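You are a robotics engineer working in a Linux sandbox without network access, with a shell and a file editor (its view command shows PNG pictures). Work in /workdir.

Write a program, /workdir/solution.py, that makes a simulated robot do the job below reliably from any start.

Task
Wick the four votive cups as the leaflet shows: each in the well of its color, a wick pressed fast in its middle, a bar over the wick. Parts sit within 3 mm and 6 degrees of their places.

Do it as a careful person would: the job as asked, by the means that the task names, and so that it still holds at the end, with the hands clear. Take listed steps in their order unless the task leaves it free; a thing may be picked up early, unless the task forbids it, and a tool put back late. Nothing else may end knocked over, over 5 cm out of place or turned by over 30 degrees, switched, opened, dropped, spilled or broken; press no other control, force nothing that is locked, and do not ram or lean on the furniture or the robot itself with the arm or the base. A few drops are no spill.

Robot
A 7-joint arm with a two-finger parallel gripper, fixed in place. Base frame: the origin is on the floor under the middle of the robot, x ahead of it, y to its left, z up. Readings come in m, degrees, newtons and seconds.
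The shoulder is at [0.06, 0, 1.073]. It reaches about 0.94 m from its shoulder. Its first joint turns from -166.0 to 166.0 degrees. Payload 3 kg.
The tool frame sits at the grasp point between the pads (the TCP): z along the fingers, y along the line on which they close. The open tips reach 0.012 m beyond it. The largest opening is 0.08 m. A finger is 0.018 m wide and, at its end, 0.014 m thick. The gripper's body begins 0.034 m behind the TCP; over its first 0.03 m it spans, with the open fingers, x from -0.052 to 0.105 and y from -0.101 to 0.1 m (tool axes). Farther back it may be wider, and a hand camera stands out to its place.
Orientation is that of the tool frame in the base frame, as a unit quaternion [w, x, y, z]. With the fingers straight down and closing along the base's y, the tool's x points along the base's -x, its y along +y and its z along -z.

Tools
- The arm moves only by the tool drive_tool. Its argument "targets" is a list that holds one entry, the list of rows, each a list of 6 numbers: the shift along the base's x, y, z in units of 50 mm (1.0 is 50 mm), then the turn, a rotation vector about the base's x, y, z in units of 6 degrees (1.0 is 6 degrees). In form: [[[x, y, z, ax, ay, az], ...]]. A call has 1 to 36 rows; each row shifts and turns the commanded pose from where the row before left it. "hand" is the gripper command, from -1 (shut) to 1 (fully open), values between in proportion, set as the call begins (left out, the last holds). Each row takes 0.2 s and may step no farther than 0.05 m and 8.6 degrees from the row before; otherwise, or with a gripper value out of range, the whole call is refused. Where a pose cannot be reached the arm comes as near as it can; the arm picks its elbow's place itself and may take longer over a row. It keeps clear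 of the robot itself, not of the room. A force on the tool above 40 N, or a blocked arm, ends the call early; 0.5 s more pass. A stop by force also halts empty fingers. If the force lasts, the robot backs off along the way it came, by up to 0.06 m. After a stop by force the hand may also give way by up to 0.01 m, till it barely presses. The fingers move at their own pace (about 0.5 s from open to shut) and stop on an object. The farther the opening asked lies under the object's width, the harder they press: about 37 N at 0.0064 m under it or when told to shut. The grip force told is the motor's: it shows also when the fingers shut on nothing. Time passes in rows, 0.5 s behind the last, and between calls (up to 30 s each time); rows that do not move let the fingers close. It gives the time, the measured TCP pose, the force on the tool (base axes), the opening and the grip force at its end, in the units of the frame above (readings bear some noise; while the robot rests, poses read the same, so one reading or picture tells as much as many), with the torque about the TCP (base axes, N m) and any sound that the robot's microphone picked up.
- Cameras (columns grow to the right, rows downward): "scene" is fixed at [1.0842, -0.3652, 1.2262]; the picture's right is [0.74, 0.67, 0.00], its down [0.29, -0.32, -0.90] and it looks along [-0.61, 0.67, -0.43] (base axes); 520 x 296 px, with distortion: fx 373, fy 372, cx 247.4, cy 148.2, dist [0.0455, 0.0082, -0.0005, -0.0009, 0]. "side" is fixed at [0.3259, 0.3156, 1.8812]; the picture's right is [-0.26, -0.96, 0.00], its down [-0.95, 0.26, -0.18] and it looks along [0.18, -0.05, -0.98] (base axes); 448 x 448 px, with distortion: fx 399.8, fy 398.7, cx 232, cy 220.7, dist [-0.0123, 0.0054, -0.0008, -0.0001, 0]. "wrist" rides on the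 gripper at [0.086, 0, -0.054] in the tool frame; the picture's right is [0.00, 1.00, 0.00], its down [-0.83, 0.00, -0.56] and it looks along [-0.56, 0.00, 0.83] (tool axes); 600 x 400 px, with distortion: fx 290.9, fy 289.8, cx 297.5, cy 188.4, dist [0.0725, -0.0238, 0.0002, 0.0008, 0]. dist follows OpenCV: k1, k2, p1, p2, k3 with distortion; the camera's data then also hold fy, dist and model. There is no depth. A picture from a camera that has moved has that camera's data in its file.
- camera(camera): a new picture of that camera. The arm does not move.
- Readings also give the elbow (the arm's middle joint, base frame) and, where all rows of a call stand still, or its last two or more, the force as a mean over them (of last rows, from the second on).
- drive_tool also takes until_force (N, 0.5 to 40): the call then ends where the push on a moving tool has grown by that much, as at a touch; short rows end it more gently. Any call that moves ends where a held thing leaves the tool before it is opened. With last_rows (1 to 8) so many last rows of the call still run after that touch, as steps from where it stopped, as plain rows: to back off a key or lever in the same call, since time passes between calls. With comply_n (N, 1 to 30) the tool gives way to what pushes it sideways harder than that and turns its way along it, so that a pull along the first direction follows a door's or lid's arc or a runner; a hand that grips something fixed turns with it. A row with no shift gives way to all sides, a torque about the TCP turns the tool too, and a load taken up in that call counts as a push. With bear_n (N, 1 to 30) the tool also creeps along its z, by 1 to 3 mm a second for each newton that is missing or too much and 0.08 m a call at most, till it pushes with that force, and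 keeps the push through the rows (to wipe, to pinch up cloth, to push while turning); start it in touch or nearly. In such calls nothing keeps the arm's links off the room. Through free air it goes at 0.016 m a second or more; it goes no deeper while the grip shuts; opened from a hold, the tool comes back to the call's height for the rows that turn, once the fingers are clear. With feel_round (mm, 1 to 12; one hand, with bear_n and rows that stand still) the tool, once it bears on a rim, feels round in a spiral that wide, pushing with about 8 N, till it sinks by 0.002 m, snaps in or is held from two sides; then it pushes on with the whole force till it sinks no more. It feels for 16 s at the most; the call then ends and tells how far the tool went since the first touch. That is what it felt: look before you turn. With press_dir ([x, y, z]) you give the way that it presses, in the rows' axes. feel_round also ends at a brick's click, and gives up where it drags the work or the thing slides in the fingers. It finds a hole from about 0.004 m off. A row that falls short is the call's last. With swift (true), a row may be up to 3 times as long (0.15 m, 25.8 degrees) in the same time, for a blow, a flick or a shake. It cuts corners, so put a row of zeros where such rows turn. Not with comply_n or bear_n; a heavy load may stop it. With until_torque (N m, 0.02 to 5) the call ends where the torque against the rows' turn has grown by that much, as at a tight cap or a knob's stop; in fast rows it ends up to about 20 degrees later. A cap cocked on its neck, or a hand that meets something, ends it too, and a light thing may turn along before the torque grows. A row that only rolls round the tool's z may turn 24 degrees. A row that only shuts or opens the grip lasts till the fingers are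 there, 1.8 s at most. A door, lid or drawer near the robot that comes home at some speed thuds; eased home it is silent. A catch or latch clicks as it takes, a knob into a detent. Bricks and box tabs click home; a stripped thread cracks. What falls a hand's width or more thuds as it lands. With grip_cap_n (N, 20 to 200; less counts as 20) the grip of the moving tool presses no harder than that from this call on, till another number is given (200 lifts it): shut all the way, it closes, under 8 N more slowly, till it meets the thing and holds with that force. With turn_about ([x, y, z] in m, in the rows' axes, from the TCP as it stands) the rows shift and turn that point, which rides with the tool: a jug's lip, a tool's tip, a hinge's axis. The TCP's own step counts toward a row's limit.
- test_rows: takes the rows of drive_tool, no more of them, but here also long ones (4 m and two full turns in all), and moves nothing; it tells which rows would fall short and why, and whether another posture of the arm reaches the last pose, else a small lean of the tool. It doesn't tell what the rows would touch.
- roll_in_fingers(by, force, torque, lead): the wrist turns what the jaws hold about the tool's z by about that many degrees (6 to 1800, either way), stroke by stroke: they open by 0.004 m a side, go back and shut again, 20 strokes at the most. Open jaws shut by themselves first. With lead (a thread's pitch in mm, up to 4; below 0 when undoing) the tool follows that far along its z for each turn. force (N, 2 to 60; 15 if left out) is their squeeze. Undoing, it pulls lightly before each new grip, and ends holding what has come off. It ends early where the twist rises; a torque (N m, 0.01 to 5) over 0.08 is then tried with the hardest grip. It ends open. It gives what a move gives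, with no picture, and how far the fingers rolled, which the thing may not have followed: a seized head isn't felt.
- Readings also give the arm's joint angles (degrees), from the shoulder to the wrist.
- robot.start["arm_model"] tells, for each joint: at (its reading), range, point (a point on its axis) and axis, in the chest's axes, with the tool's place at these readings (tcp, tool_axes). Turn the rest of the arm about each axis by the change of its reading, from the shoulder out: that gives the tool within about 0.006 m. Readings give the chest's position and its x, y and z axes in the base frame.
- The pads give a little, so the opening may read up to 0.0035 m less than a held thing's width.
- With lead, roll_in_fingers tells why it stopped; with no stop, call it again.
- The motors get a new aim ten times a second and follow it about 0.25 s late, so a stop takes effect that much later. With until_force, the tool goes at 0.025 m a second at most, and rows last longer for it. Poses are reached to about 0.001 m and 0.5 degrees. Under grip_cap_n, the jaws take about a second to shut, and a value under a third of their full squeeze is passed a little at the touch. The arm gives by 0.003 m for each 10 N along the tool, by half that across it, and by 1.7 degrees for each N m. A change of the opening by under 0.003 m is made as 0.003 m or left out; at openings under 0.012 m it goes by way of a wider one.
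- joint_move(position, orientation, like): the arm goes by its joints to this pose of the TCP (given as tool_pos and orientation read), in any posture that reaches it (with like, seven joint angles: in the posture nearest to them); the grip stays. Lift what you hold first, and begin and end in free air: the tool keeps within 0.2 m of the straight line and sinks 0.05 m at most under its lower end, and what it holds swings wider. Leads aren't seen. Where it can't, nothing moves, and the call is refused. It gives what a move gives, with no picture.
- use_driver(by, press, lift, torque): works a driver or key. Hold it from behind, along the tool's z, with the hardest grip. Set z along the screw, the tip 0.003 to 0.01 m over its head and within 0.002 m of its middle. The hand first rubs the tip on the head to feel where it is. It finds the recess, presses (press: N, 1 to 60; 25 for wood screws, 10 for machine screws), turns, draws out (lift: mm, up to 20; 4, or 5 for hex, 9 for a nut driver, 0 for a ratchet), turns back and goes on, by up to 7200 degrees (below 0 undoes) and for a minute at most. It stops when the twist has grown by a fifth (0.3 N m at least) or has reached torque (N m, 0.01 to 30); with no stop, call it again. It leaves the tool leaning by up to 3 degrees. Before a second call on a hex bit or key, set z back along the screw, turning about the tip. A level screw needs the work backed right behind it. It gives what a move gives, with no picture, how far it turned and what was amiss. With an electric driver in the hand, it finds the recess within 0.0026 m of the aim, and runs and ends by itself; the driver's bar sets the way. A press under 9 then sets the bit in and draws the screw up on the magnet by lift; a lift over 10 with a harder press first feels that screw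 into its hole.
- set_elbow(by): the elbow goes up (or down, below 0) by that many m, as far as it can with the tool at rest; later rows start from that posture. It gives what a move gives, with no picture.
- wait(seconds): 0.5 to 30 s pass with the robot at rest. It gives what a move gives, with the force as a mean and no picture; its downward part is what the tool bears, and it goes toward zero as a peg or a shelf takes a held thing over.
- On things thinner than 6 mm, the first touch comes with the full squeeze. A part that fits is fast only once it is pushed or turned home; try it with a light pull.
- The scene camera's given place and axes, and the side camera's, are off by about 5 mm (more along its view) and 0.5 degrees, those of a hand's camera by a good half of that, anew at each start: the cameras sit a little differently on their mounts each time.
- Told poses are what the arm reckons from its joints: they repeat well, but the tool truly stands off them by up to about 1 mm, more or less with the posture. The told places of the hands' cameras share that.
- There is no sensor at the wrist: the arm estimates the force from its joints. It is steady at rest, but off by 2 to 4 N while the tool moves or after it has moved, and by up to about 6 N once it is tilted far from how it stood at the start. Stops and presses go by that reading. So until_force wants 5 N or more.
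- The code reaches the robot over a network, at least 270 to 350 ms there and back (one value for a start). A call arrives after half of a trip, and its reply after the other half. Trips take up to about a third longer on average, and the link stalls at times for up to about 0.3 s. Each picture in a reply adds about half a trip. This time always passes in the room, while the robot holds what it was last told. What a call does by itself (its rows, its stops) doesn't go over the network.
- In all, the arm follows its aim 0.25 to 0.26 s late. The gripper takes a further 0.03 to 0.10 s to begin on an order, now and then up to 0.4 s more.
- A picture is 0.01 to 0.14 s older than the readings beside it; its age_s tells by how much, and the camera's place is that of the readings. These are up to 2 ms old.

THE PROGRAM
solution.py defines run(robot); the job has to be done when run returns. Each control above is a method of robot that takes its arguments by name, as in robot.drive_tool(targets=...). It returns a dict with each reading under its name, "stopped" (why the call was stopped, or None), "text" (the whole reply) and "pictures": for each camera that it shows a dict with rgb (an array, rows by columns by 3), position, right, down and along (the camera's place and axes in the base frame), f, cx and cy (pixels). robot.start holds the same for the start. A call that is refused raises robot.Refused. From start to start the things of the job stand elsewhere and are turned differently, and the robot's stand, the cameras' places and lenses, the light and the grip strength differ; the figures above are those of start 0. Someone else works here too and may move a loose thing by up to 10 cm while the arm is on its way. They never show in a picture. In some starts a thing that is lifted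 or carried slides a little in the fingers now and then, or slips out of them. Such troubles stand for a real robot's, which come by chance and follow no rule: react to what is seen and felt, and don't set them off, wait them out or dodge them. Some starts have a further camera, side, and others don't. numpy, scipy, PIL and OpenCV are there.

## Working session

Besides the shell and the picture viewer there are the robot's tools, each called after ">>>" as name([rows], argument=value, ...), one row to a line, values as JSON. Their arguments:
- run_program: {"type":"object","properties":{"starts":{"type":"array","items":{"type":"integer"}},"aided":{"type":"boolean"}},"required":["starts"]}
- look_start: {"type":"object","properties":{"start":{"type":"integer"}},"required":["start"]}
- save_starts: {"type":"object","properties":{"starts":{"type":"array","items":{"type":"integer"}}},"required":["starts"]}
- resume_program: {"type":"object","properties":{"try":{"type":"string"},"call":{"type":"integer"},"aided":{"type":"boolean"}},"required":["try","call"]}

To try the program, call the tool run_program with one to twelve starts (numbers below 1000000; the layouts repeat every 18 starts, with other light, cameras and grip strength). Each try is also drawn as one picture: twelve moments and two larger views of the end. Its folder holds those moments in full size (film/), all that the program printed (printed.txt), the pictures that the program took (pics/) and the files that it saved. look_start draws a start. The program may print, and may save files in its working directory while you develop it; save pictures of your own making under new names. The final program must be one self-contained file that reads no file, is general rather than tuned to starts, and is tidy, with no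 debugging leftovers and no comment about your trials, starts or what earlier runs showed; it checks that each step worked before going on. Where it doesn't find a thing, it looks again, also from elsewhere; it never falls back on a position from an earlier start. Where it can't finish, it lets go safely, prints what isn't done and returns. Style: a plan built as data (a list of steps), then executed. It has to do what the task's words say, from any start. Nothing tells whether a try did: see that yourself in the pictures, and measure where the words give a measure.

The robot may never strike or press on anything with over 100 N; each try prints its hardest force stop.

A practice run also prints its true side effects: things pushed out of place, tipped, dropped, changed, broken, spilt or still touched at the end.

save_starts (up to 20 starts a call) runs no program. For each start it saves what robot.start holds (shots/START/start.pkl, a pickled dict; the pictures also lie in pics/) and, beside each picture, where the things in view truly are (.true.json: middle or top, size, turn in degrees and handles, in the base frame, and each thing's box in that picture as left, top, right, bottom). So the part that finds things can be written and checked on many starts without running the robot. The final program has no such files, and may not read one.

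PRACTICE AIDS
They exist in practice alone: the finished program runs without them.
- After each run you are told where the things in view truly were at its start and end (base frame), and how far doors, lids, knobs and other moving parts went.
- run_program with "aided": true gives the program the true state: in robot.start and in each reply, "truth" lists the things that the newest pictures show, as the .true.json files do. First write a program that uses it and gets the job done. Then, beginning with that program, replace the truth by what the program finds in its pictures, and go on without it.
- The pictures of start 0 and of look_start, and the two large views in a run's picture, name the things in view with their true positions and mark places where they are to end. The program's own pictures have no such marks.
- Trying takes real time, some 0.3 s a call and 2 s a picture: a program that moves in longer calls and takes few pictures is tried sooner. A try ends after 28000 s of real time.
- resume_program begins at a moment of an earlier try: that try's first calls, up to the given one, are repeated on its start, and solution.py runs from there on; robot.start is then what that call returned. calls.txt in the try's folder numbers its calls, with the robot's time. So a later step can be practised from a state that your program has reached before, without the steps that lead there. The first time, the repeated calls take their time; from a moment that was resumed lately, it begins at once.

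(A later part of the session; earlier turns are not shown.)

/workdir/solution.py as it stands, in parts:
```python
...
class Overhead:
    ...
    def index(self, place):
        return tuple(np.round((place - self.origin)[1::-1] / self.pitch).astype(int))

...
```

>>> run_program(starts=[370,371,372,373,374,375,376,377,378,379,380,381])

```text
start 370: the program ran to its end; ended at 1056 s after 674 calls; force stops 0; side effects: none; picture: runs/067_start370/film.png
truly, at the start (base frame, m): pouring plate middle [0.378, 0.42, 0.75], turned -124.0 degrees; white votive cup middle [0.3, 0.601, 0.766], turned -44.0 degrees; votive wick middle [0.499, 0.205, 0.777], turned 46.0 degrees; centering bar middle [0.595, 0.359, 0.747], turned 33.0 degrees; green votive cup middle [0.2, 0.558, 0.766], turned -153.0 degrees; votive wick middle [0.579, 0.263, 0.777], turned -54.0 degrees; centering bar middle [0.65, 0.314, 0.747], turned 119.0 degrees; blue votive cup middle [0.199, 0.716, 0.766], turned 154.0 degrees; votive wick middle [0.709, 0.206, 0.777], turned -15.0 degrees; centering bar middle [0.603, 0.178, 0.747], turned -58.0 degrees; red votive cup middle [0.442, 0.266, 0.766], turned -133.0 degrees; votive wick middle [0.769, 0.123, 0.777], turned -105.0 degrees; centering bar middle [0.564, 0.029, 0.747], turned -166.0 degrees
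truly, at the end (base frame, m): pouring plate middle [0.378, 0.42, 0.75], turned -124.0 degrees; white votive cup middle [0.46, 0.521, 0.778], turned -148.0 degrees; votive wick middle [0.411, 0.449, 0.795], turned -113.0 degrees; centering bar middle [0.317, 0.306, 0.806], turned -34.0 degrees; green votive cup middle [0.412, 0.449, 0.778], turned 94.0 degrees; votive wick middle [0.461, 0.521, 0.795], turned -94.0 degrees; centering bar middle [0.364, 0.378, 0.806], turned 146.0 degrees; blue votive cup middle [0.365, 0.378, 0.778], turned 41.0 degrees; votive wick middle [0.317, 0.305, 0.796], turned -93.0 degrees; centering bar middle [0.411, 0.449, 0.806], turned -33.0 degrees; red votive cup middle [0.316, 0.305, 0.778], turned -117.0 degrees; votive wick middle [0.364, 0.378, 0.795], turned -153.0 degrees; centering bar middle [0.461, 0.521, 0.806], turned 147.0 degrees; leaflet middle [0.609, 0.673, 0.873], turned -42.0 degrees
truly, parts that move: blue mailer right inner wall turns from 90 (shut) to 0 (open) degrees: 0 at the start, 0 to 0 on the way, 0 at the end
wick in the white cup: the wick does not stand a light pull
All four cups are wicked.

start 371: the program ran to its end; ended at 938 s after 603 calls; force stops 0; side effects: none; picture: runs/067_start371/film.png
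truly, at the start (base frame, m): pouring plate middle [0.128, 0.572, 0.75], turned -6.0 degrees; white votive cup middle [-0.07, 0.416, 0.766], turned -59.0 degrees; votive wick middle [0.335, 0.539, 0.777], turned 8.0 degrees; centering bar middle [0.312, 0.434, 0.747], turned -142.0 degrees; green votive cup middle [-0.122, 0.599, 0.766], turned -139.0 degrees; votive wick middle [0.413, 0.54, 0.777], turned -149.0 degrees; centering bar middle [0.369, 0.45, 0.747], turned 90.0 degrees; blue votive cup middle [-0.252, 0.621, 0.766], turned 95.0 degrees; votive wick middle [0.385, 0.703, 0.777], turned 5.0 degrees; centering bar middle [0.475, 0.659, 0.747], turned -62.0 degrees; red votive cup middle [0.131, 0.432, 0.766], turned -148.0 degrees; votive wick middle [0.394, 0.629, 0.777], turned 15.0 degrees; centering bar middle [0.476, 0.377, 0.747], turned 91.0 degrees
truly, at the end (base frame, m): pouring plate middle [0.128, 0.572, 0.75], turned -6.0 degrees; white votive cup middle [0.002, 0.596, 0.778], turned -85.0 degrees; votive wick middle [0.258, 0.57, 0.795], turned 84.0 degrees; centering bar middle [0.172, 0.578, 0.806], turned -97.0 degrees; green votive cup middle [0.087, 0.587, 0.778], turned -85.0 degrees; votive wick middle [0.087, 0.587, 0.795], turned -96.0 degrees; centering bar middle [0.258, 0.57, 0.806], turned 84.0 degrees; blue votive cup middle [0.172, 0.579, 0.778], turned 62.0 degrees; votive wick middle [0.173, 0.578, 0.796], turned 24.0 degrees; centering bar middle [0.086, 0.587, 0.806], turned -97.0 degrees; red votive cup middle [0.258, 0.571, 0.778], turned -144.0 degrees; votive wick middle [0.002, 0.596, 0.796], turned 24.0 degrees; centering bar middle [0.002, 0.597, 0.806], turned 84.0 degrees; leaflet middle [0.125, 0.81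, 0.873], turned 8.0 degrees
truly, parts that move: blue mailer right inner wall turns from 90 (shut) to 0 (open) degrees: 0 at the start, 0 to 0 on the way, 0 at the end
All four cups are wicked.

start 372: the program ran to its end; ended at 820 s after 530 calls; force stops 0; side effects: none; picture: runs/067_start372/film.png
truly, at the start (base frame, m): pouring plate middle [0.016, 0.619, 0.75], turned -79.0 degrees; white votive cup middle [-0.274, 0.671, 0.766], turned 142.0 degrees; votive wick middle [0.156, 0.679, 0.777], turned 160.0 degrees; centering bar middle [0.273, 0.581, 0.747], turned -15.0 degrees; green votive cup middle [-0.153, 0.484, 0.766], turned 32.0 degrees; votive wick middle [0.261, 0.635, 0.777], turned 6.0 degrees; centering bar middle [0.251, 0.496, 0.747], turned 56.0 degrees; blue votive cup middle [-0.309, 0.47, 0.766], turned -48.0 degrees; votive wick middle [0.317, 0.661, 0.777], turned 14.0 degrees; centering bar middle [0.345, 0.546, 0.747], turned 102.0 degrees; red votive cup middle [-0.169, 0.577, 0.766], turned -145.0 degrees; votive wick middle [0.362, 0.657, 0.777], turned -164.0 degrees; centering bar middle [0.438, 0.592, 0.747], turned 46.0 degrees
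truly, at the end (base frame, m): pouring plate middle [0.016, 0.619, 0.75], turned -79.0 degrees; white votive cup middle [0.004, 0.748, 0.778], turned 33.0 degrees; votive wick middle [0.005, 0.748, 0.796], turned 72.0 degrees; centering bar middle [0.053, 0.493, 0.806], turned 10.0 degrees; green votive cup middle [0.02, 0.663, 0.778], turned -67.0 degrees; votive wick middle [0.02, 0.663, 0.795], turned -52.0 degrees; centering bar middle [0.02, 0.663, 0.806], turned 11.0 degrees; blue votive cup middle [0.037, 0.579, 0.778], turned -167.0 degrees; votive wick middle [0.053, 0.493, 0.795], turned -49.0 degrees; centering bar middle [0.037, 0.579, 0.806], turned 11.0 degrees; red votive cup middle [0.053, 0.494, 0.778], turned 116.0 degrees; votive wick middle [0.037, 0.579, 0.796], turned -169.0 degrees; centering bar middle [0.004, 0.748, 0.806], turned 11.0 degrees
truly, parts that move: blue mailer right inner wall turns from 90 (shut) to 0 (open) degrees: 0 at the start, 0 to 0 on the way, 0 at the end
bar on the blue cup: the bar does not sit right in the fingers
All four cups are wicked.

start 373: the program ran to its end; ended at 856 s after 525 calls; force stops 0; side effects: none; picture: runs/067_start373/film.png
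truly, at the start (base frame, m): pouring plate middle [0.431, 0.484, 0.75], turned 46.0 degrees; white votive cup middle [0.168, 0.582, 0.766], turned -126.0 degrees; votive wick middle [0.69, 0.404, 0.777], turned 168.0 degrees; centering bar middle [0.506, 0.363, 0.747], turned 65.0 degrees; green votive cup middle [0.248, 0.5, 0.766], turned -122.0 degrees; votive wick middle [0.739, 0.222, 0.777], turned -13.0 degrees; centering bar middle [0.743, 0.372, 0.747], turned -162.0 degrees; blue votive cup middle [0.381, 0.763, 0.766], turned 67.0 degrees; votive wick middle [0.631, 0.27, 0.777], turned -73.0 degrees; centering bar middle [0.625, 0.121, 0.747], turned 78.0 degrees; red votive cup middle [0.286, 0.645, 0.766], turned -47.0 degrees; votive wick middle [0.722, 0.114, 0.777], turned -175.0 degrees; centering bar middle [0.773, 0.152, 0.747], turned 175.0 degrees
truly, at the end (base frame, m): pouring plate middle [0.431, 0.484, 0.75], turned 46.0 degrees; white votive cup middle [0.332, 0.4, 0.778], turned -67.0 degrees; votive wick middle [0.391, 0.462, 0.796], turned -104.0 degrees; centering bar middle [0.512, 0.586, 0.806], turned 136.0 degrees; green votive cup middle [0.392, 0.462, 0.778], turned 34.0 degrees; votive wick middle [0.512, 0.585, 0.795], turned 76.0 degrees; centering bar middle [0.392, 0.462, 0.806], turned -44.0 degrees; blue votive cup middle [0.453, 0.524, 0.778], turned -136.0 degrees; votive wick middle [0.332, 0.401, 0.795], turned 16.0 degrees; centering bar middle [0.453, 0.523, 0.806], turned 136.0 degrees; red votive cup middle [0.512, 0.585, 0.778], turned 19.0 degrees; votive wick middle [0.452, 0.523, 0.796], turned -44.0 degrees; centering bar middle [0.332, 0.4, 0.806], turned -44.0 degrees
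truly, parts that move: blue mailer right inner wall turns from 90 (shut) to 0 (open) degrees: 0 at the start, 0 to 0 on the way, 0 at the end
All four cups are wicked.

start 374: the program ran to its end; ended at 974 s after 553 calls; force stops 0; side effects: none; picture: runs/067_start374/film.png
truly, at the start (base frame, m): pouring plate middle [0.314, 0.509, 0.75], turned -94.0 degrees; white votive cup middle [0.055, 0.381, 0.766], turned -141.0 degrees; votive wick middle [0.48, 0.561, 0.777], turned -14.0 degrees; centering bar middle [0.466, 0.478, 0.747], turned -43.0 degrees; green votive cup middle [0.126, 0.502, 0.766], turned -54.0 degrees; votive wick middle [0.519, 0.601, 0.777], turned -11.0 degrees; centering bar middle [0.593, 0.513, 0.747], turned 83.0 degrees; blue votive cup middle [-0.115, 0.622, 0.766], turned 120.0 degrees; votive wick middle [0.607, 0.696, 0.777], turned -14.0 degrees; centering bar middle [0.548, 0.409, 0.747], turned 85.0 degrees; red votive cup middle [-0.06, 0.371, 0.766], turned -66.0 degrees; votive wick middle [0.718, 0.456, 0.777], turned 4.0 degrees; centering bar middle [0.639, 0.372, 0.747], turned 51.0 degrees; sealed travel tin middle [-0.27, 0.44, 0.75], turned 0.0 degrees; match pack middle [-0.27, 0.55, 0.748], turned 0.0 degrees
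truly, at the end (base frame, m): pouring plate middle [0.314, 0.509, 0.75], turned -94.0 degrees; white votive cup middle [0.336, 0.636, 0.778], turned 124.0 degrees; votive wick middle [0.336, 0.636, 0.796], turned -65.0 degrees; centering bar middle [0.33, 0.551, 0.806], turned 175.0 degrees; green votive cup middle [0.329, 0.551, 0.778], turned -138.0 degrees; votive wick middle [0.33, 0.551, 0.795], turned -65.0 degrees; centering bar middle [0.336, 0.636, 0.806], turned -4.0 degrees; blue votive cup middle [0.322, 0.465, 0.778], turned 5.0 degrees; votive wick middle [0.317, 0.38, 0.796], turned 56.0 degrees; centering bar middle [0.322, 0.465, 0.806], turned -5.0 degrees; red votive cup middle [0.317, 0.379, 0.778], turned 180.0 degrees; votive wick middle [0.322, 0.465, 0.796], turned -64.0 degrees; centering bar middle [0.317, 0.379, 0.806], turned -4.0 degrees
truly, parts that move: blue mailer right inner wall turns from 90 (shut) to 0 (open) degrees: 0 at the start, 0 to 0 on the way, 0 at the end
bar on the white cup: the bar slipped out of the fingers
bar on the blue cup: the bar slipped out of the fingers
bar on the red cup: the bar slipped out of the fingers
bar on the red cup: there is no bar that the hand can get at
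All four cups are wicked.

start 375: the program ran to its end; ended at 1087 s after 687 calls; force stops 0; side effects: none; picture: runs/067_start375/film.png
truly, at the start (base frame, m): pouring plate middle [0.232, 0.592, 0.75], turned -4.0 degrees; white votive cup middle [0.231, 0.451, 0.766], turned -153.0 degrees; votive wick middle [0.452, 0.592, 0.777], turned -13.0 degrees; centering bar middle [0.318, 0.74, 0.747], turned 49.0 degrees; green votive cup middle [-0.201, 0.566, 0.766], turned 82.0 degrees; votive wick middle [0.498, 0.616, 0.777], turned 16.0 degrees; centering bar middle [0.518, 0.55, 0.747], turned 121.0 degrees; blue votive cup middle [-0.077, 0.729, 0.766], turned 24.0 degrees; votive wick middle [0.608, 0.652, 0.777], turned -11.0 degrees; centering bar middle [0.539, 0.435, 0.747], turned 88.0 degrees; red votive cup middle [0.117, 0.429, 0.766], turned 116.0 degrees; votive wick middle [0.653, 0.628, 0.777], turned -140.0 degrees; centering bar middle [0.645, 0.472, 0.747], turned 131.0 degrees
truly, at the end (base frame, m): pouring plate middle [0.232, 0.592, 0.75], turned -4.0 degrees; white votive cup middle [0.104, 0.613, 0.778], turned -137.0 degrees; votive wick middle [0.189, 0.607, 0.795], turned 24.0 degrees; centering bar middle [0.361, 0.593, 0.806], turned 83.0 degrees; green votive cup middle [0.189, 0.607, 0.778], turned 57.0 degrees; votive wick middle [0.104, 0.613, 0.796], turned 25.0 degrees; centering bar middle [0.19, 0.607, 0.806], turned 85.0 degrees; blue votive cup middle [0.275, 0.6, 0.778], turned 9.0 degrees; votive wick middle [0.275, 0.599, 0.795], turned 25.0 degrees; centering bar middle [0.104, 0.613, 0.806], turned 85.0 degrees; red votive cup middle [0.361, 0.594, 0.778], turned 122.0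 degrees; votive wick middle [0.361, 0.593, 0.796], turned -34.0 degrees; centering bar middle [0.275, 0.599, 0.806], turned -95.0 degrees
truly, parts that move: blue mailer right inner wall turns from 90 (shut) to 0 (open) degrees: 0 at the start, 0 to 0 on the way, 0 at the end
All four cups are wicked.

start 376: the program ran to its end; ended at 738 s after 493 calls; force stops 0; side effects: none; picture: runs/067_start376/film.png
truly, at the start (base frame, m): pouring plate middle [0.029, 0.636, 0.75], turned -20.0 degrees; white votive cup middle [-0.184, 0.426, 0.766], turned -134.0 degrees; votive wick middle [0.292, 0.631, 0.777], turned -153.0 degrees; centering bar middle [0.317, 0.711, 0.747], turned 36.0 degrees; green votive cup middle [0.182, 0.433, 0.766], turned -7.0 degrees; votive wick middle [0.336, 0.575, 0.777], turned 2.0 degrees; centering bar middle [0.318, 0.517, 0.747], turned 19.0 degrees; blue votive cup middle [-0.07, 0.46, 0.766], turned 106.0 degrees; votive wick middle [0.438, 0.498, 0.777], turned -75.0 degrees; centering bar middle [0.34, 0.431, 0.747], turned 116.0 degrees; red votive cup middle [-0.336, 0.619, 0.766], turned -125.0 degrees; votive wick middle [0.436, 0.629, 0.777], turned 145.0 degrees; centering bar middle [0.42, 0.429, 0.747], turned 89.0 degrees; leaflet middle [-0.048, 0.86, 0.873], turned 0.0 degrees
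truly, at the end (base frame, m): pouring plate middle [0.029, 0.636, 0.75], turned -20.0 degrees; white votive cup middle [-0.088, 0.691, 0.778], turned 176.0 degrees; votive wick middle [-0.007, 0.66, 0.796], turned -171.0 degrees; centering bar middle [-0.088, 0.691, 0.806], turned 70.0 degrees; green votive cup middle [-0.008, 0.661, 0.778], turned -7.0 degrees; votive wick middle [0.073, 0.632, 0.795], turned 10.0 degrees; centering bar middle [0.155, 0.603, 0.806], turned -110.0 degrees; blue votive cup middle [0.074, 0.633, 0.778], turned 66.0 degrees; votive wick middle [-0.088, 0.691, 0.796], turned -47.0 degrees; centering bar middle [-0.007, 0.661, 0.806], turned 70.0 degrees; red votive cup middle [0.155, 0.603, 0.778], turned -175.0 degrees; votive wick middle [0.155, 0.604, 0.795], turned 132.0 degrees; centering bar middle [0.073, 0.632, 0.806], turned 70.0 degrees; leaflet middle [-0.048, 0.86, 0.873], turned 0.0 degrees
truly, parts that move: blue mailer right inner wall turns from 90 (shut) to 0 (open) degrees: 0 at the start, 0 to 0 on the way, 0 at the end
All four cups are wicked.

start 377: the program ran to its end; ended at 993 s after 576 calls; force stops 0; side effects: none; picture: runs/067_start377/film.png
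truly, at the start (base frame, m): pouring plate middle [0.188, 0.715, 0.75], turned -5.0 degrees; white votive cup middle [0.026, 0.554, 0.766], turned -26.0 degrees; votive wick middle [0.344, 0.6, 0.777], turned 6.0 degrees; centering bar middle [0.325, 0.501, 0.747], turned -173.0 degrees; green votive cup middle [0.166, 0.536, 0.766], turned -82.0 degrees; votive wick middle [0.398, 0.744, 0.777], turned -20.0 degrees; centering bar middle [0.467, 0.583, 0.747], turned 122.0 degrees; blue votive cup middle [-0.067, 0.758, 0.766], turned -103.0 degrees; votive wick middle [0.444, 0.764, 0.777], turned 19.0 degrees; centering bar middle [0.472, 0.478, 0.747], turned 100.0 degrees; red votive cup middle [-0.2, 0.47, 0.766], turned -63.0 degrees; votive wick middle [0.489, 0.735, 0.777], turned -83.0 degrees; centering bar middle [0.533, 0.548, 0.747], turned 87.0 degrees
truly, at the end (base frame, m): pouring plate middle [0.188, 0.715, 0.75], turned -5.0 degrees; white votive cup middle [0.06, 0.737, 0.778], turned 109.0 degrees; votive wick middle [0.06, 0.737, 0.795], turned 26.0 degrees; centering bar middle [0.06, 0.737, 0.806], turned -95.0 degrees; green votive cup middle [0.146, 0.731, 0.778], turned -77.0 degrees; votive wick middle [0.145, 0.731, 0.796], turned 25.0 degrees; centering bar middle [0.232, 0.723, 0.806], turned 86.0 degrees; blue votive cup middle [0.232, 0.723, 0.778], turned -38.0 degrees; votive wick middle [0.317, 0.716, 0.796], turned 25.0 degrees; centering bar middle [0.145, 0.731, 0.806], turned 85.0 degrees; red votive cup middle [0.317, 0.716, 0.778], turned -97.0 degrees; votive wick middle [0.231, 0.723, 0.796], turned -35.0 degrees; centering bar middle [0.317, 0.716, 0.806], turned 85.0 degrees
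truly, parts that move: blue mailer right inner wall turns from 90 (shut) to 0 (open) degrees: 0 at the start, 0 to 0 on the way, 0 at the end
white cup: the cup slipped out of the fingers
wick in the red cup: the wick slipped out of the fingers
All four cups are wicked.

start 378: the program ran to its end; ended at 742 s after 457 calls; force stops 0; side effects: none; picture: runs/067_start378/film.png
truly, at the start (base frame, m): pouring plate middle [0.602, 0.407, 0.75], turned 94.0 degrees; white votive cup middle [0.293, 0.68, 0.766], turned 23.0 degrees; votive wick middle [0.762, 0.277, 0.777], turned -44.0 degrees; centering bar middle [0.657, 0.154, 0.747], turned 17.0 degrees; green votive cup middle [0.422, 0.274, 0.766], turned -146.0 degrees; votive wick middle [0.798, 0.257, 0.777], turned -55.0 degrees; centering bar middle [0.862, 0.343, 0.747], turned 164.0 degrees; blue votive cup middle [0.44, 0.625, 0.766], turned -111.0 degrees; votive wick middle [0.838, 0.134, 0.777], turned -11.0 degrees; centering bar middle [0.725, 0.007, 0.747], turned 51.0 degrees; red votive cup middle [0.284, 0.474, 0.766], turned -29.0 degrees; votive wick middle [0.801, 0.091, 0.777], turned -57.0 degrees; centering bar middle [0.689, 0.107, 0.747], turned 54.0 degrees
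truly, at the end (base frame, m): pouring plate middle [0.602, 0.407, 0.75], turned 94.0 degrees; white votive cup middle [0.599, 0.278, 0.778], turned -44.0 degrees; votive wick middle [0.581, 0.534, 0.796], turned -56.0 degrees; centering bar middle [0.586, 0.448, 0.806], turned 5.0 degrees; green votive cup middle [0.593, 0.362, 0.778], turned 178.0 degrees; votive wick middle [0.586, 0.449, 0.796], turned -57.0 degrees; centering bar middle [0.581, 0.534, 0.806], turned -176.0 degrees; blue votive cup middle [0.586, 0.448, 0.778], turned -166.0 degrees; votive wick middle [0.599, 0.277, 0.796], turned 4.0 degrees; centering bar middle [0.599, 0.278, 0.806], turned 4.0 degrees; red votive cup middle [0.581, 0.534, 0.778], turned -97.0 degrees; votive wick middle [0.593, 0.363, 0.795], turned -56.0 degrees; centering bar middle [0.593, 0.363, 0.806], turned 2.0 degrees
truly, parts that move: blue mailer right inner wall turns from 90 (shut) to 0 (open) degrees: 0 at the start, 0 to 0 on the way, 0 at the end; blue mailer right lid wing turns from 90 (shut) to 0 (open) degrees: 0 at the start, 0 to 0 on the way, 0 at the end
All four cups are wicked.

start 379: the program ran to its end; ended at 878 s after 511 calls; force stops 0; side effects: none; picture: runs/067_start379/film.png
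truly, at the start (base frame, m): pouring plate middle [0.224, 0.479, 0.75], turned -130.0 degrees; white votive cup middle [0.128, 0.672, 0.766], turned -86.0 degrees; votive wick middle [0.578, 0.399, 0.777], turned -22.0 degrees; centering bar middle [0.453, 0.48, 0.747], turned -45.0 degrees; green votive cup middle [0.154, 0.803, 0.766], turned -5.0 degrees; votive wick middle [0.625, 0.368, 0.777], turned -28.0 degrees; centering bar middle [0.722, 0.366, 0.747], turned 42.0 degrees; blue votive cup middle [-0.039, 0.611, 0.766], turned -92.0 degrees; votive wick middle [0.593, 0.172, 0.777], turned -70.0 degrees; centering bar middle [0.425, 0.089, 0.747], turned 67.0 degrees; red votive cup middle [0.072, 0.534, 0.766], turned -33.0 degrees; votive wick middle [0.518, 0.182, 0.777], turned -34.0 degrees; centering bar middle [0.446, 0.201, 0.747], turned 10.0 degrees
truly, at the end (base frame, m): pouring plate middle [0.224, 0.479, 0.75], turned -130.0 degrees; white votive cup middle [0.315, 0.571, 0.778], turned -25.0 degrees; votive wick middle [0.15, 0.372, 0.795], turned 80.0 degrees; centering bar middle [0.151, 0.372, 0.806], turned -40.0 degrees; green votive cup middle [0.26, 0.505, 0.778], turned 66.0 degrees; votive wick middle [0.205, 0.439, 0.795], turned 81.0 degrees; centering bar middle [0.314, 0.572, 0.806], turned 141.0 degrees; blue votive cup middle [0.205, 0.439, 0.778], turned -52.0 degrees; votive wick middle [0.26, 0.506, 0.796], turned 81.0 degrees; centering bar middle [0.205, 0.439, 0.806], turned 141.0 degrees; red votive cup middle [0.151, 0.372, 0.778], turned 38.0 degrees; votive wick middle [0.314, 0.571, 0.796], turned 77.0 degrees; centering bar middle [0.26, 0.506, 0.806], turned 140.0 degrees; leaflet middle [0.463, 0.701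, 0.873], turned -36.0 degrees
truly, parts that move: blue mailer right inner wall turns from 90 (shut) to 0 (open) degrees: 0 at the start, 0 to 0 on the way, 0 at the end
All four cups are wicked.

start 380: the program ran to its end; ended at 726 s after 460 calls; force stops 0; side effects: none; picture: runs/067_start380/film.png
truly, at the start (base frame, m): pouring plate middle [0.31, 0.586, 0.75], turned -139.0 degrees; white votive cup middle [0.185, 0.658, 0.766], turned -85.0 degrees; votive wick middle [0.48, 0.448, 0.777], turned 171.0 degrees; centering bar middle [0.407, 0.47, 0.747], turned 150.0 degrees; green votive cup middle [0.11, 0.576, 0.766], turned 19.0 degrees; votive wick middle [0.541, 0.441, 0.777], turned 87.0 degrees; centering bar middle [0.617, 0.508, 0.747], turned -142.0 degrees; blue votive cup middle [0.028, 0.644, 0.766], turned 163.0 degrees; votive wick middle [0.721, 0.342, 0.777], turned -60.0 degrees; centering bar middle [0.67, 0.463, 0.747], turned -103.0 degrees; red votive cup middle [0.109, 0.736, 0.766], turned 79.0 degrees; votive wick middle [0.693, 0.29, 0.777], turned -7.0 degrees; centering bar middle [0.518, 0.128, 0.747], turned 28.0 degrees
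truly, at the end (base frame, m): pouring plate middle [0.31, 0.586, 0.75], turned -139.0 degrees; white votive cup middle [0.414, 0.662, 0.778], turned -34.0 degrees; votive wick middle [0.349, 0.606, 0.796], turned -109.0 degrees; centering bar middle [0.221, 0.491, 0.806], turned 131.0 degrees; green votive cup middle [0.349, 0.606, 0.778], turned 30.0 degrees; votive wick middle [0.414, 0.662, 0.795], turned -169.0 degrees; centering bar middle [0.349, 0.606, 0.806], turned -49.0 degrees; blue votive cup middle [0.286, 0.549, 0.778], turned -146.0 degrees; votive wick middle [0.286, 0.549, 0.796], turned 71.0 degrees; centering bar middle [0.285, 0.549, 0.806], turned -49.0 degrees; red votive cup middle [0.22, 0.492, 0.778], turned 121.0 degrees; votive wick middle [0.22, 0.492, 0.796], turned 132.0 degrees; centering bar middle [0.414, 0.663, 0.806], turned 132.0 degrees
truly, parts that move: blue mailer right inner wall turns from 90 (shut) to 0 (open) degrees: 0 at the start, 0 to 0 on the way, 0 at the end
All four cups are wicked.

start 381: the program ran to its end; ended at 1070 s after 715 calls; force stops 0; side effects: none; picture: runs/067_start381/film.png
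truly, at the start (base frame, m): pouring plate middle [0.444, 0.598, 0.75], turned 124.0 degrees; white votive cup middle [0.101, 0.637, 0.766], turned -91.0 degrees; votive wick middle [0.569, 0.375, 0.777], turned 154.0 degrees; centering bar middle [0.429, 0.342, 0.747], turned -171.0 degrees; green votive cup middle [0.254, 0.508, 0.766], turned -152.0 degrees; votive wick middle [0.694, 0.447, 0.777], turned -36.0 degrees; centering bar middle [0.666, 0.337, 0.747], turned -168.0 degrees; blue votive cup middle [0.228, 0.752, 0.766], turned -94.0 degrees; votive wick middle [0.741, 0.241, 0.777], turned -167.0 degrees; centering bar middle [0.66, 0.198, 0.747], turned -142.0 degrees; red votive cup middle [0.356, 0.409, 0.766], turned -79.0 degrees; votive wick middle [0.815, 0.212, 0.777], turned -158.0 degrees; centering bar middle [0.793, 0.305, 0.747], turned 82.0 degrees
truly, at the end (base frame, m): pouring plate middle [0.444, 0.598, 0.75], turned 124.0 degrees; white votive cup middle [0.505, 0.483, 0.778], turned -148.0 degrees; votive wick middle [0.504, 0.483, 0.795], turned 156.0 degrees; centering bar middle [0.41, 0.627, 0.806], turned -146.0 degrees; green votive cup middle [0.457, 0.555, 0.778], turned -179.0 degrees; votive wick middle [0.457, 0.555, 0.795], turned -27.0 degrees; centering bar middle [0.505, 0.483, 0.806], turned -146.0 degrees; blue votive cup middle [0.41, 0.627, 0.778], turned -141.0 degrees; votive wick middle [0.41, 0.627, 0.795], turned -147.0 degrees; centering bar middle [0.458, 0.555, 0.806], turned -147.0 degrees; red votive cup middle [0.363, 0.699, 0.778], turned -74.0 degrees; votive wick middle [0.362, 0.698, 0.796], turned -147.0 degrees; centering bar middle [0.362, 0.698, 0.806], turned 31.0 degrees
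truly, parts that move: blue mailer right inner wall turns from 90 (shut) to 0 (open) degrees: 0 at the start, 0 to 0 on the way, 0 at the end
wick in the green cup: the wick does not stand a light pull
bar on the green cup: the bar slipped out of the fingers
All four cups are wicked.
```

```bash
cd /workdir && cat dev/t70.py | head -70; ls runs/067_start381 runs/067_start381/film; cat runs/067_start381/printed.txt
```

```text
import numpy as np
# plate (x y yaw) | cups white green blue red (x y) | wicks (x y) | bars (x y yaw), mm; heights were all 778 / 795-796 / 806
D={330:"263 590 83|236 464 246 548 257 634 267 719|247 548 257 634 266 719 236 464|266 719 -7 246 548 -8 256 634 -7 236 464 -7",
331:"510 425 -45|426 524 488 464 549 404 610 344|426 524 611 344 488 464 549 404|611 344 -135 549 404 -135 489 464 -135 426 525 46",
332:"69 605 32|-47 547 26 592 99 637 172 682|99 637 26 592 173 682 -46 547|173 682 122 26 592 122 99 636 -58 -46 548 -58",
333:"341 551 -161|467 583 385 555 304 526 223 498|385 555 222 498 466 584 304 526|467 584 110 304 526 110 386 555 110 223 498 -71",
334:"378 420 -124|460 520 412 450 364 378 317 306|460 521 412 450 317 305 363 378|317 306 -34 363 378 -34 412 450 -34 460 521 146",
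335:"128 572 -6|1 596 87 588 173 579 257 570|258 571 87 588 173 580 1 596|173 580 -96 257 571 84 87 589 -96 1 596 84",
336:"16 619 -79|4 748 20 664 36 578 53 495|5 748 21 663 53 495 35 578|36 578 11 21 663 11 54 495 11 5 748 11",
337:"431 484 46|332 400 393 462 453 523 512 585|393 461 512 585 331 401 453 524|512 585 136 393 462 -44 453 523 133 332 400 -45",
338:"314 509 -94|336 637 329 551 323 465 316 379|336 637 329 551 316 380 323 465|316 380 176 329 551 -4 322 465 -5 336 637 -4",
339:"232 591 -4|104 613 190 606 276 600 361 593|190 606 104 613 276 600 361 592|361 593 87 189 606 85 104 613 85 277 600 -93",
340:"29 636 -20|-88 691 -8 662 74 632 155 603|-8 661 74 632 -89 690 155 604|-88 691 72 155 603 -109 -8 662 70 73 632 71",
341:"188 715 -5|60 737 146 730 232 723 317 717|60 737 146 730 317 716 232 723|60 737 -95 233 724 85 146 731 85 317 717 85"}
for k,s in D.items():
    p,c,w,b=[np.array(x.split(),float) for x in s.split('|')]; c=c.reshape(4,2); w=w.reshape(4,2); b=b.reshape(4,3)
    def wells(a): a=np.radians(a); u=np.array([np.cos(a),np.sin(a)]); v=np.array([-u[1],u[0]]); return p[:2]+np.outer([-129,-43,43,129],u)+12*v
    cup=min(np.linalg.norm(c-wells(p[2]+d),axis=1).max() for d in np.linspace(-.5,.5,21))
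    near=lambda q:np.linalg.norm(c[:,None]-q[None,:,:2],axis=2).min(1).max()
    print(k,'cup %.1f wick %.1f bar %.1f mm, bar turn %d deg'%(cup,near(w),near(b),np.abs((b[:,2]-p[2])%180-90).max()))
runs/067_start381:
calls.txt
film
film.png
pics
printed.txt
solution.py

runs/067_start381/film:
00_0s.png
01_53s.png
02_98s.png
03_139s.png
04_198s.png
05_273s.png
06_340s.png
07_472s.png
08_650s.png
09_803s.png
10_941s.png
11_1070s.png
wick in the green cup: the wick does not stand a light pull
bar on the green cup: the bar slipped out of the fingers
All four cups are wicked.
```

View /workdir/runs/067_start381/film.png

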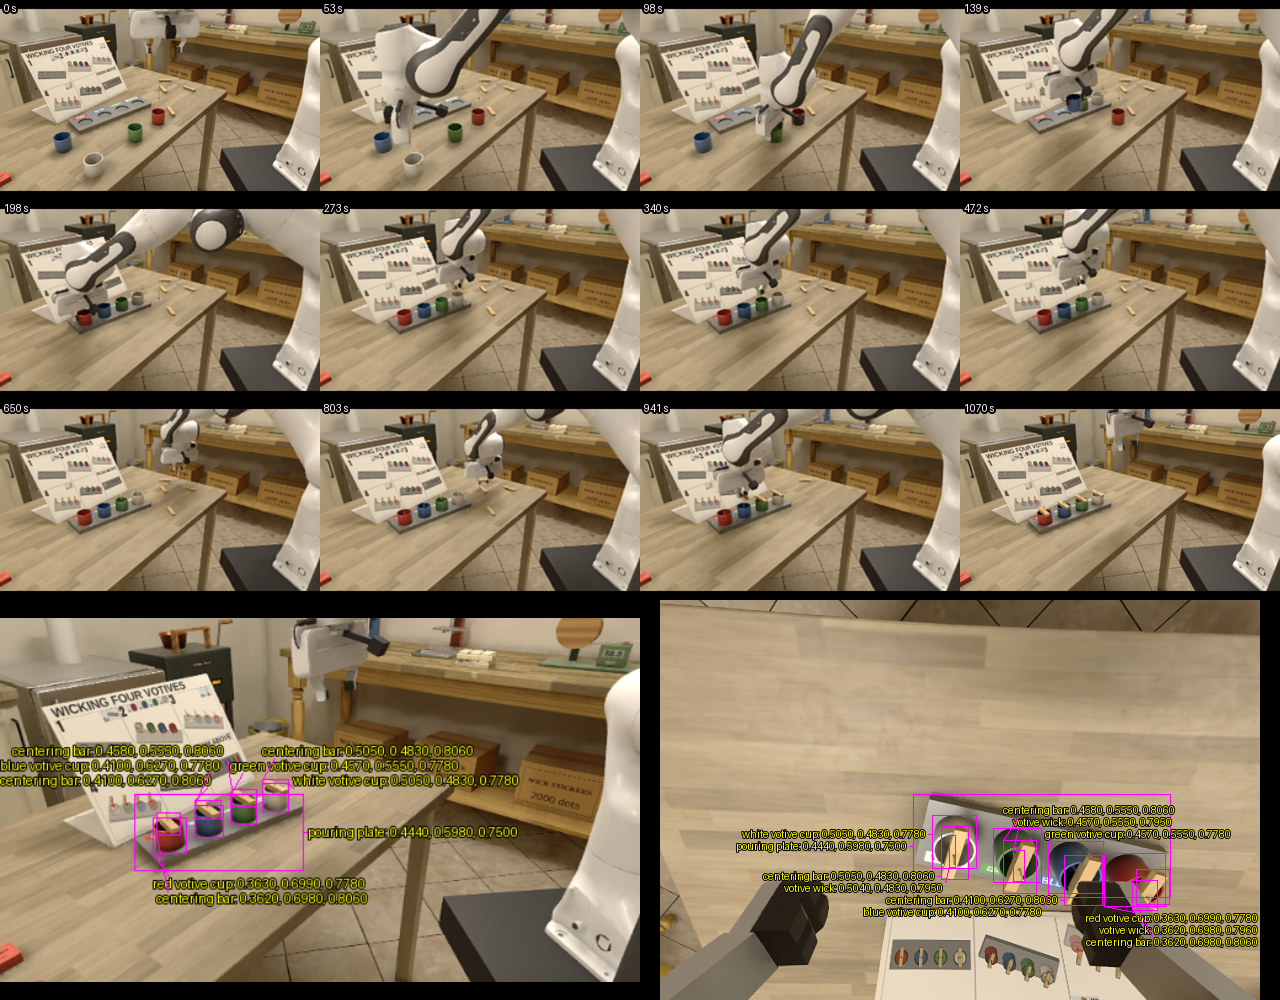

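View /workdir/runs/067_start374/film.png

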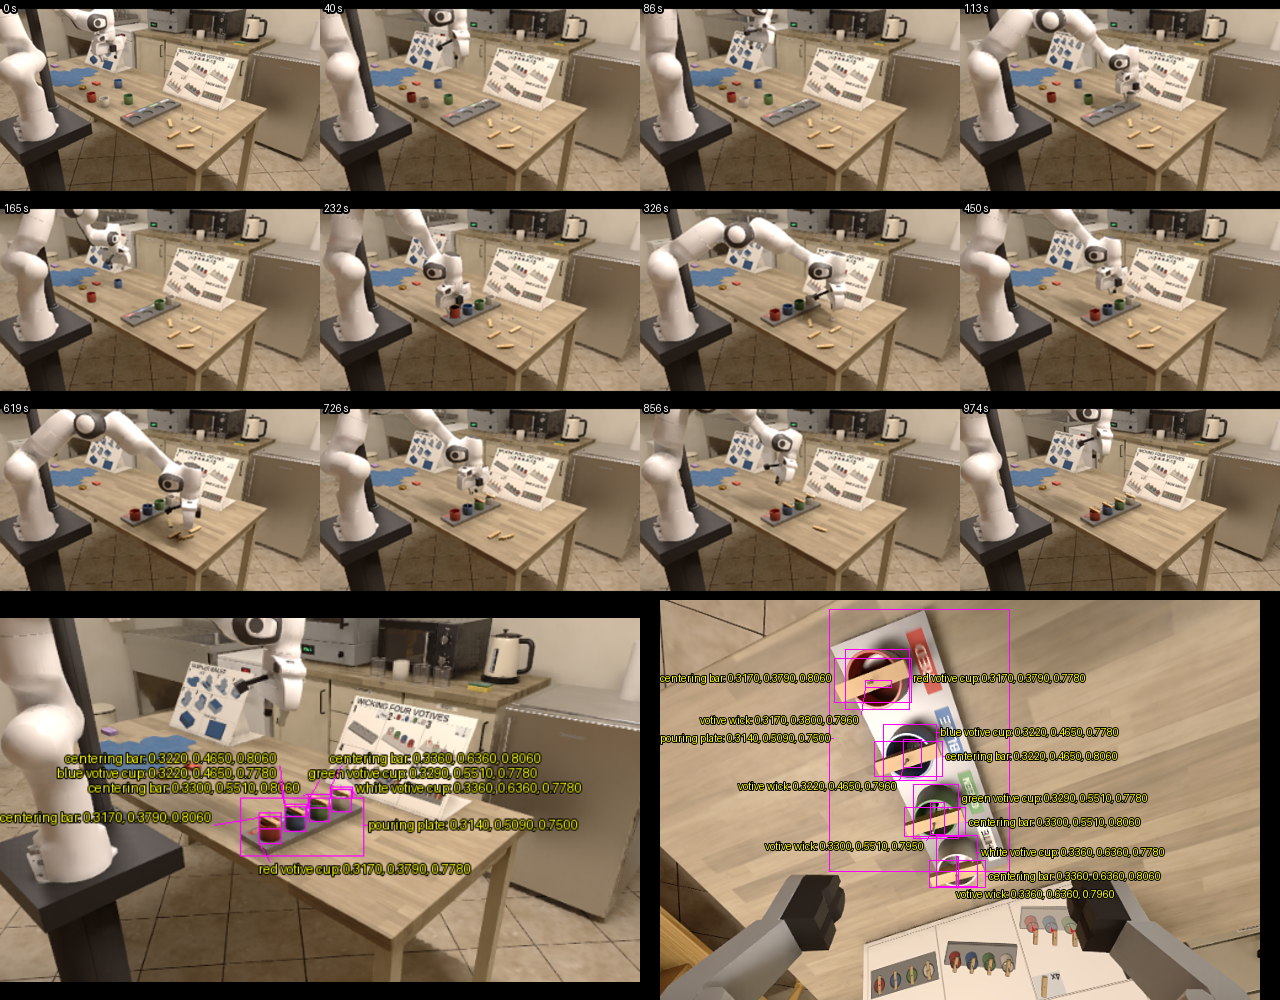

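```bash
cd /workdir && cat > dev/t71.py <<'E'
import re
s=open('dev/t70.py').read()
tail=s[s.index('for k,s in D.items()'):]
import numpy as np
D={370:"378 420 -124|460 521 412 449 365 378 316 305|411 449 461 521 317 305 364 378|317 306 -34 364 378 146 411 449 -33 461 521 147",
371:"128 572 -6|2 596 87 587 172 579 258 571|258 570 87 587 173 578 2 596|172 578 -97 258 570 84 86 587 -97 2 597 84",
372:"16 619 -79|4 748 20 663 37 579 53 494|5 748 20 663 53 493 37 579|53 493 10 20 663 11 37 579 11 4 748 11",
373:"431 484 46|332 400 392 462 453 524 512 585|391 462 512 585 332 401 452 523|512 586 136 392 462 -44 453 523 136 332 400 -44",
374:"314 509 -94|336 636 329 551 322 465 317 379|336 636 330 551 317 380 322 465|330 551 175 336 636 -4 322 465 -5 317 379 -4",
375:"232 592 -4|104 613 189 607 275 600 361 594|189 607 104 613 275 599 361 593|361 593 83 190 607 85 104 613 85 275 599 -95",
376:"29 636 -20|-88 691 -8 661 74 633 155 603|-7 660 73 632 -88 691 155 604|-88 691 70 155 603 -110 -7 661 70 73 632 70",
377:"188 715 -5|60 737 146 731 232 723 317 716|60 737 145 731 317 716 231 723|60 737 -95 232 723 86 145 731 85 317 716 85",
378:"602 407 94|599 278 593 362 586 448 581 534|581 534 586 449 599 277 593 363|586 448 5 581 534 -176 599 278 4 593 363 2",
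379:"224 479 -130|315 571 260 505 205 439 151 372|150 372 205 439 260 506 314 571|151 372 -40 314 572 141 205 439 141 260 506 140",
380:"310 586 -139|414 662 349 606 286 549 220 492|349 606 414 662 286 549 220 492|221 491 131 349 606 -49 285 549 -49 414 663 132",
381:"444 598 124|505 483 457 555 410 627 363 699|504 483 457 555 410 627 362 698|410 627 -146 505 483 -146 458 555 -147 362 698 31"}
exec(tail)
E
python3 dev/t71.py; cmp solution.py runs/067_start381/solution.py && echo "solution.py is the one that ran"; awk 'length>120' solution.py | wc -l; grep -n "#" solution.py | cut -c1-150; head -30 solution.py
```

```text
370 cup 1.1 wick 1.0 bar 1.4 mm, bar turn 1 deg
371 cup 1.3 wick 1.4 bar 1.0 mm, bar turn 1 deg
372 cup 1.0 wick 1.0 bar 1.0 mm, bar turn 1 deg
373 cup 1.0 wick 1.4 bar 1.0 mm, bar turn 0 deg
374 cup 0.8 wick 1.0 bar 1.0 mm, bar turn 1 deg
375 cup 1.1 wick 1.0 bar 1.0 mm, bar turn 3 deg
376 cup 1.0 wick 1.4 bar 1.4 mm, bar turn 0 deg
377 cup 0.7 wick 1.0 bar 1.0 mm, bar turn 1 deg
378 cup 1.2 wick 1.0 bar 1.0 mm, bar turn 2 deg
379 cup 1.0 wick 1.0 bar 1.4 mm, bar turn 1 deg
380 cup 1.3 wick 0.0 bar 1.4 mm, bar turn 1 deg
381 cup 0.9 wick 1.4 bar 1.4 mm, bar turn 3 deg
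solution.py is the one that ran
0
19:# ---------------------------------------------------------------------------------------------------------- dimensions
44:# A shade is the logarithm of red, green and blue over green.
49:# ------------------------------------------------------------------------------------------------------------ geometry
162:# ------------------------------------------------------------------------------------------------------------ pictures
372:# ------------------------------------------------------------------------------------------------------ finding things
536:# ---------------------------------------------------------------------------------------------------- measuring things
622:# --------------------------------------------------------------------------------------------- things that have fallen
655:        found.append(Part(kind, pose, quality + (0.12 if lean == 180 else 0)))  # an underside has faint edges
664:# ------------------------------------------------------------------------------------------------------------- the arm
876:# ------------------------------------------------------------------------------------------------------ taking a thing
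881:# Where the fingers may hold a fallen part, and how far short of its next rest it may be let go.
1000:# ------------------------------------------------------------------------------------------------------------- the job
1016:# The arm moves in steps of a millimetre, so it cannot always come nearer to an aim than the last of these.
1018:# Millimetres of press, for each new hold on a wick. A deeper press tends to peel the sticker, so it comes last.
1037:    # Knowing where things are
1229:    # Getting about
1289:    # Fetching a part
1382:            if abs(stance[4] * unit(stance[3] - azimuth(spot))[1]) > sideways:  # that would swing the elbow far out
1414:    # Working over a well
1529:    # The steps
1743:# ------------------------------------------------------------------------------------------------------------ the plan
1772:            except Exception as setback:  # a refused call or a measurement that breaks down is a setback too
"""Wick four votive cups: seat each cup in the well of its colour, press a wick fast in it, lay a bar over the wick.

All things are found in the wrist camera's pictures, by matching their outlines. Lengths are in m, angles in degrees.
A pose is [x, y, z, yaw, lean about x, lean about y] of a cup's rim, a wick's foot, a bar's top, the plate's top or the
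leaflet's foot. A shape is a pair of arrays: points on an outline and the outline's direction at each of them.
"""
import contextlib
import copy
import functools
import itertools
from dataclasses import dataclass, replace

import cv2
import numpy as np
from scipy.optimize import least_squares
from scipy.spatial import Delaunay
from scipy.spatial.transform import Rotation

# ---------------------------------------------------------------------------------------------------------- dimensions

COLOURS = ("white", "green", "blue", "red")
TABLE = 0.74
PLATE_LENGTH, PLATE_WIDTH, PLATE_TOP = 0.35, 0.11, TABLE + 0.02
SLOTS = (-0.129, -0.043, 0.043, 0.129)
WELL_ASIDE, WELL_RADIUS, WELL_FLOOR = 0.012, 0.0288, PLATE_TOP - 0.008
LABEL_ASIDE, LABEL_LENGTH, LABEL_WIDTH = -0.0371, 0.0659, 0.0185
CUP_RADIUS, CUP_BORE, CUP_BASE, CUP_HEIGHT, CUP_FLOOR, CUP_FLANK = 0.028, 0.025, 0.026, 0.052, 0.006, 0.0485
WICK_HEIGHT, WICK_WIDTH, TAB_RADIUS = 0.075, 0.0024, 0.01
BAR_LENGTH, BAR_WIDTH, BAR_HEIGHT, BAR_BODY, HOLE_RADIUS = 0.074, 0.016, 0.014, 0.009, 0.002
PLUG_ROOT, PLUG_END, FUNNEL_RADIUS = 0.046, 0.043, 0.005
```

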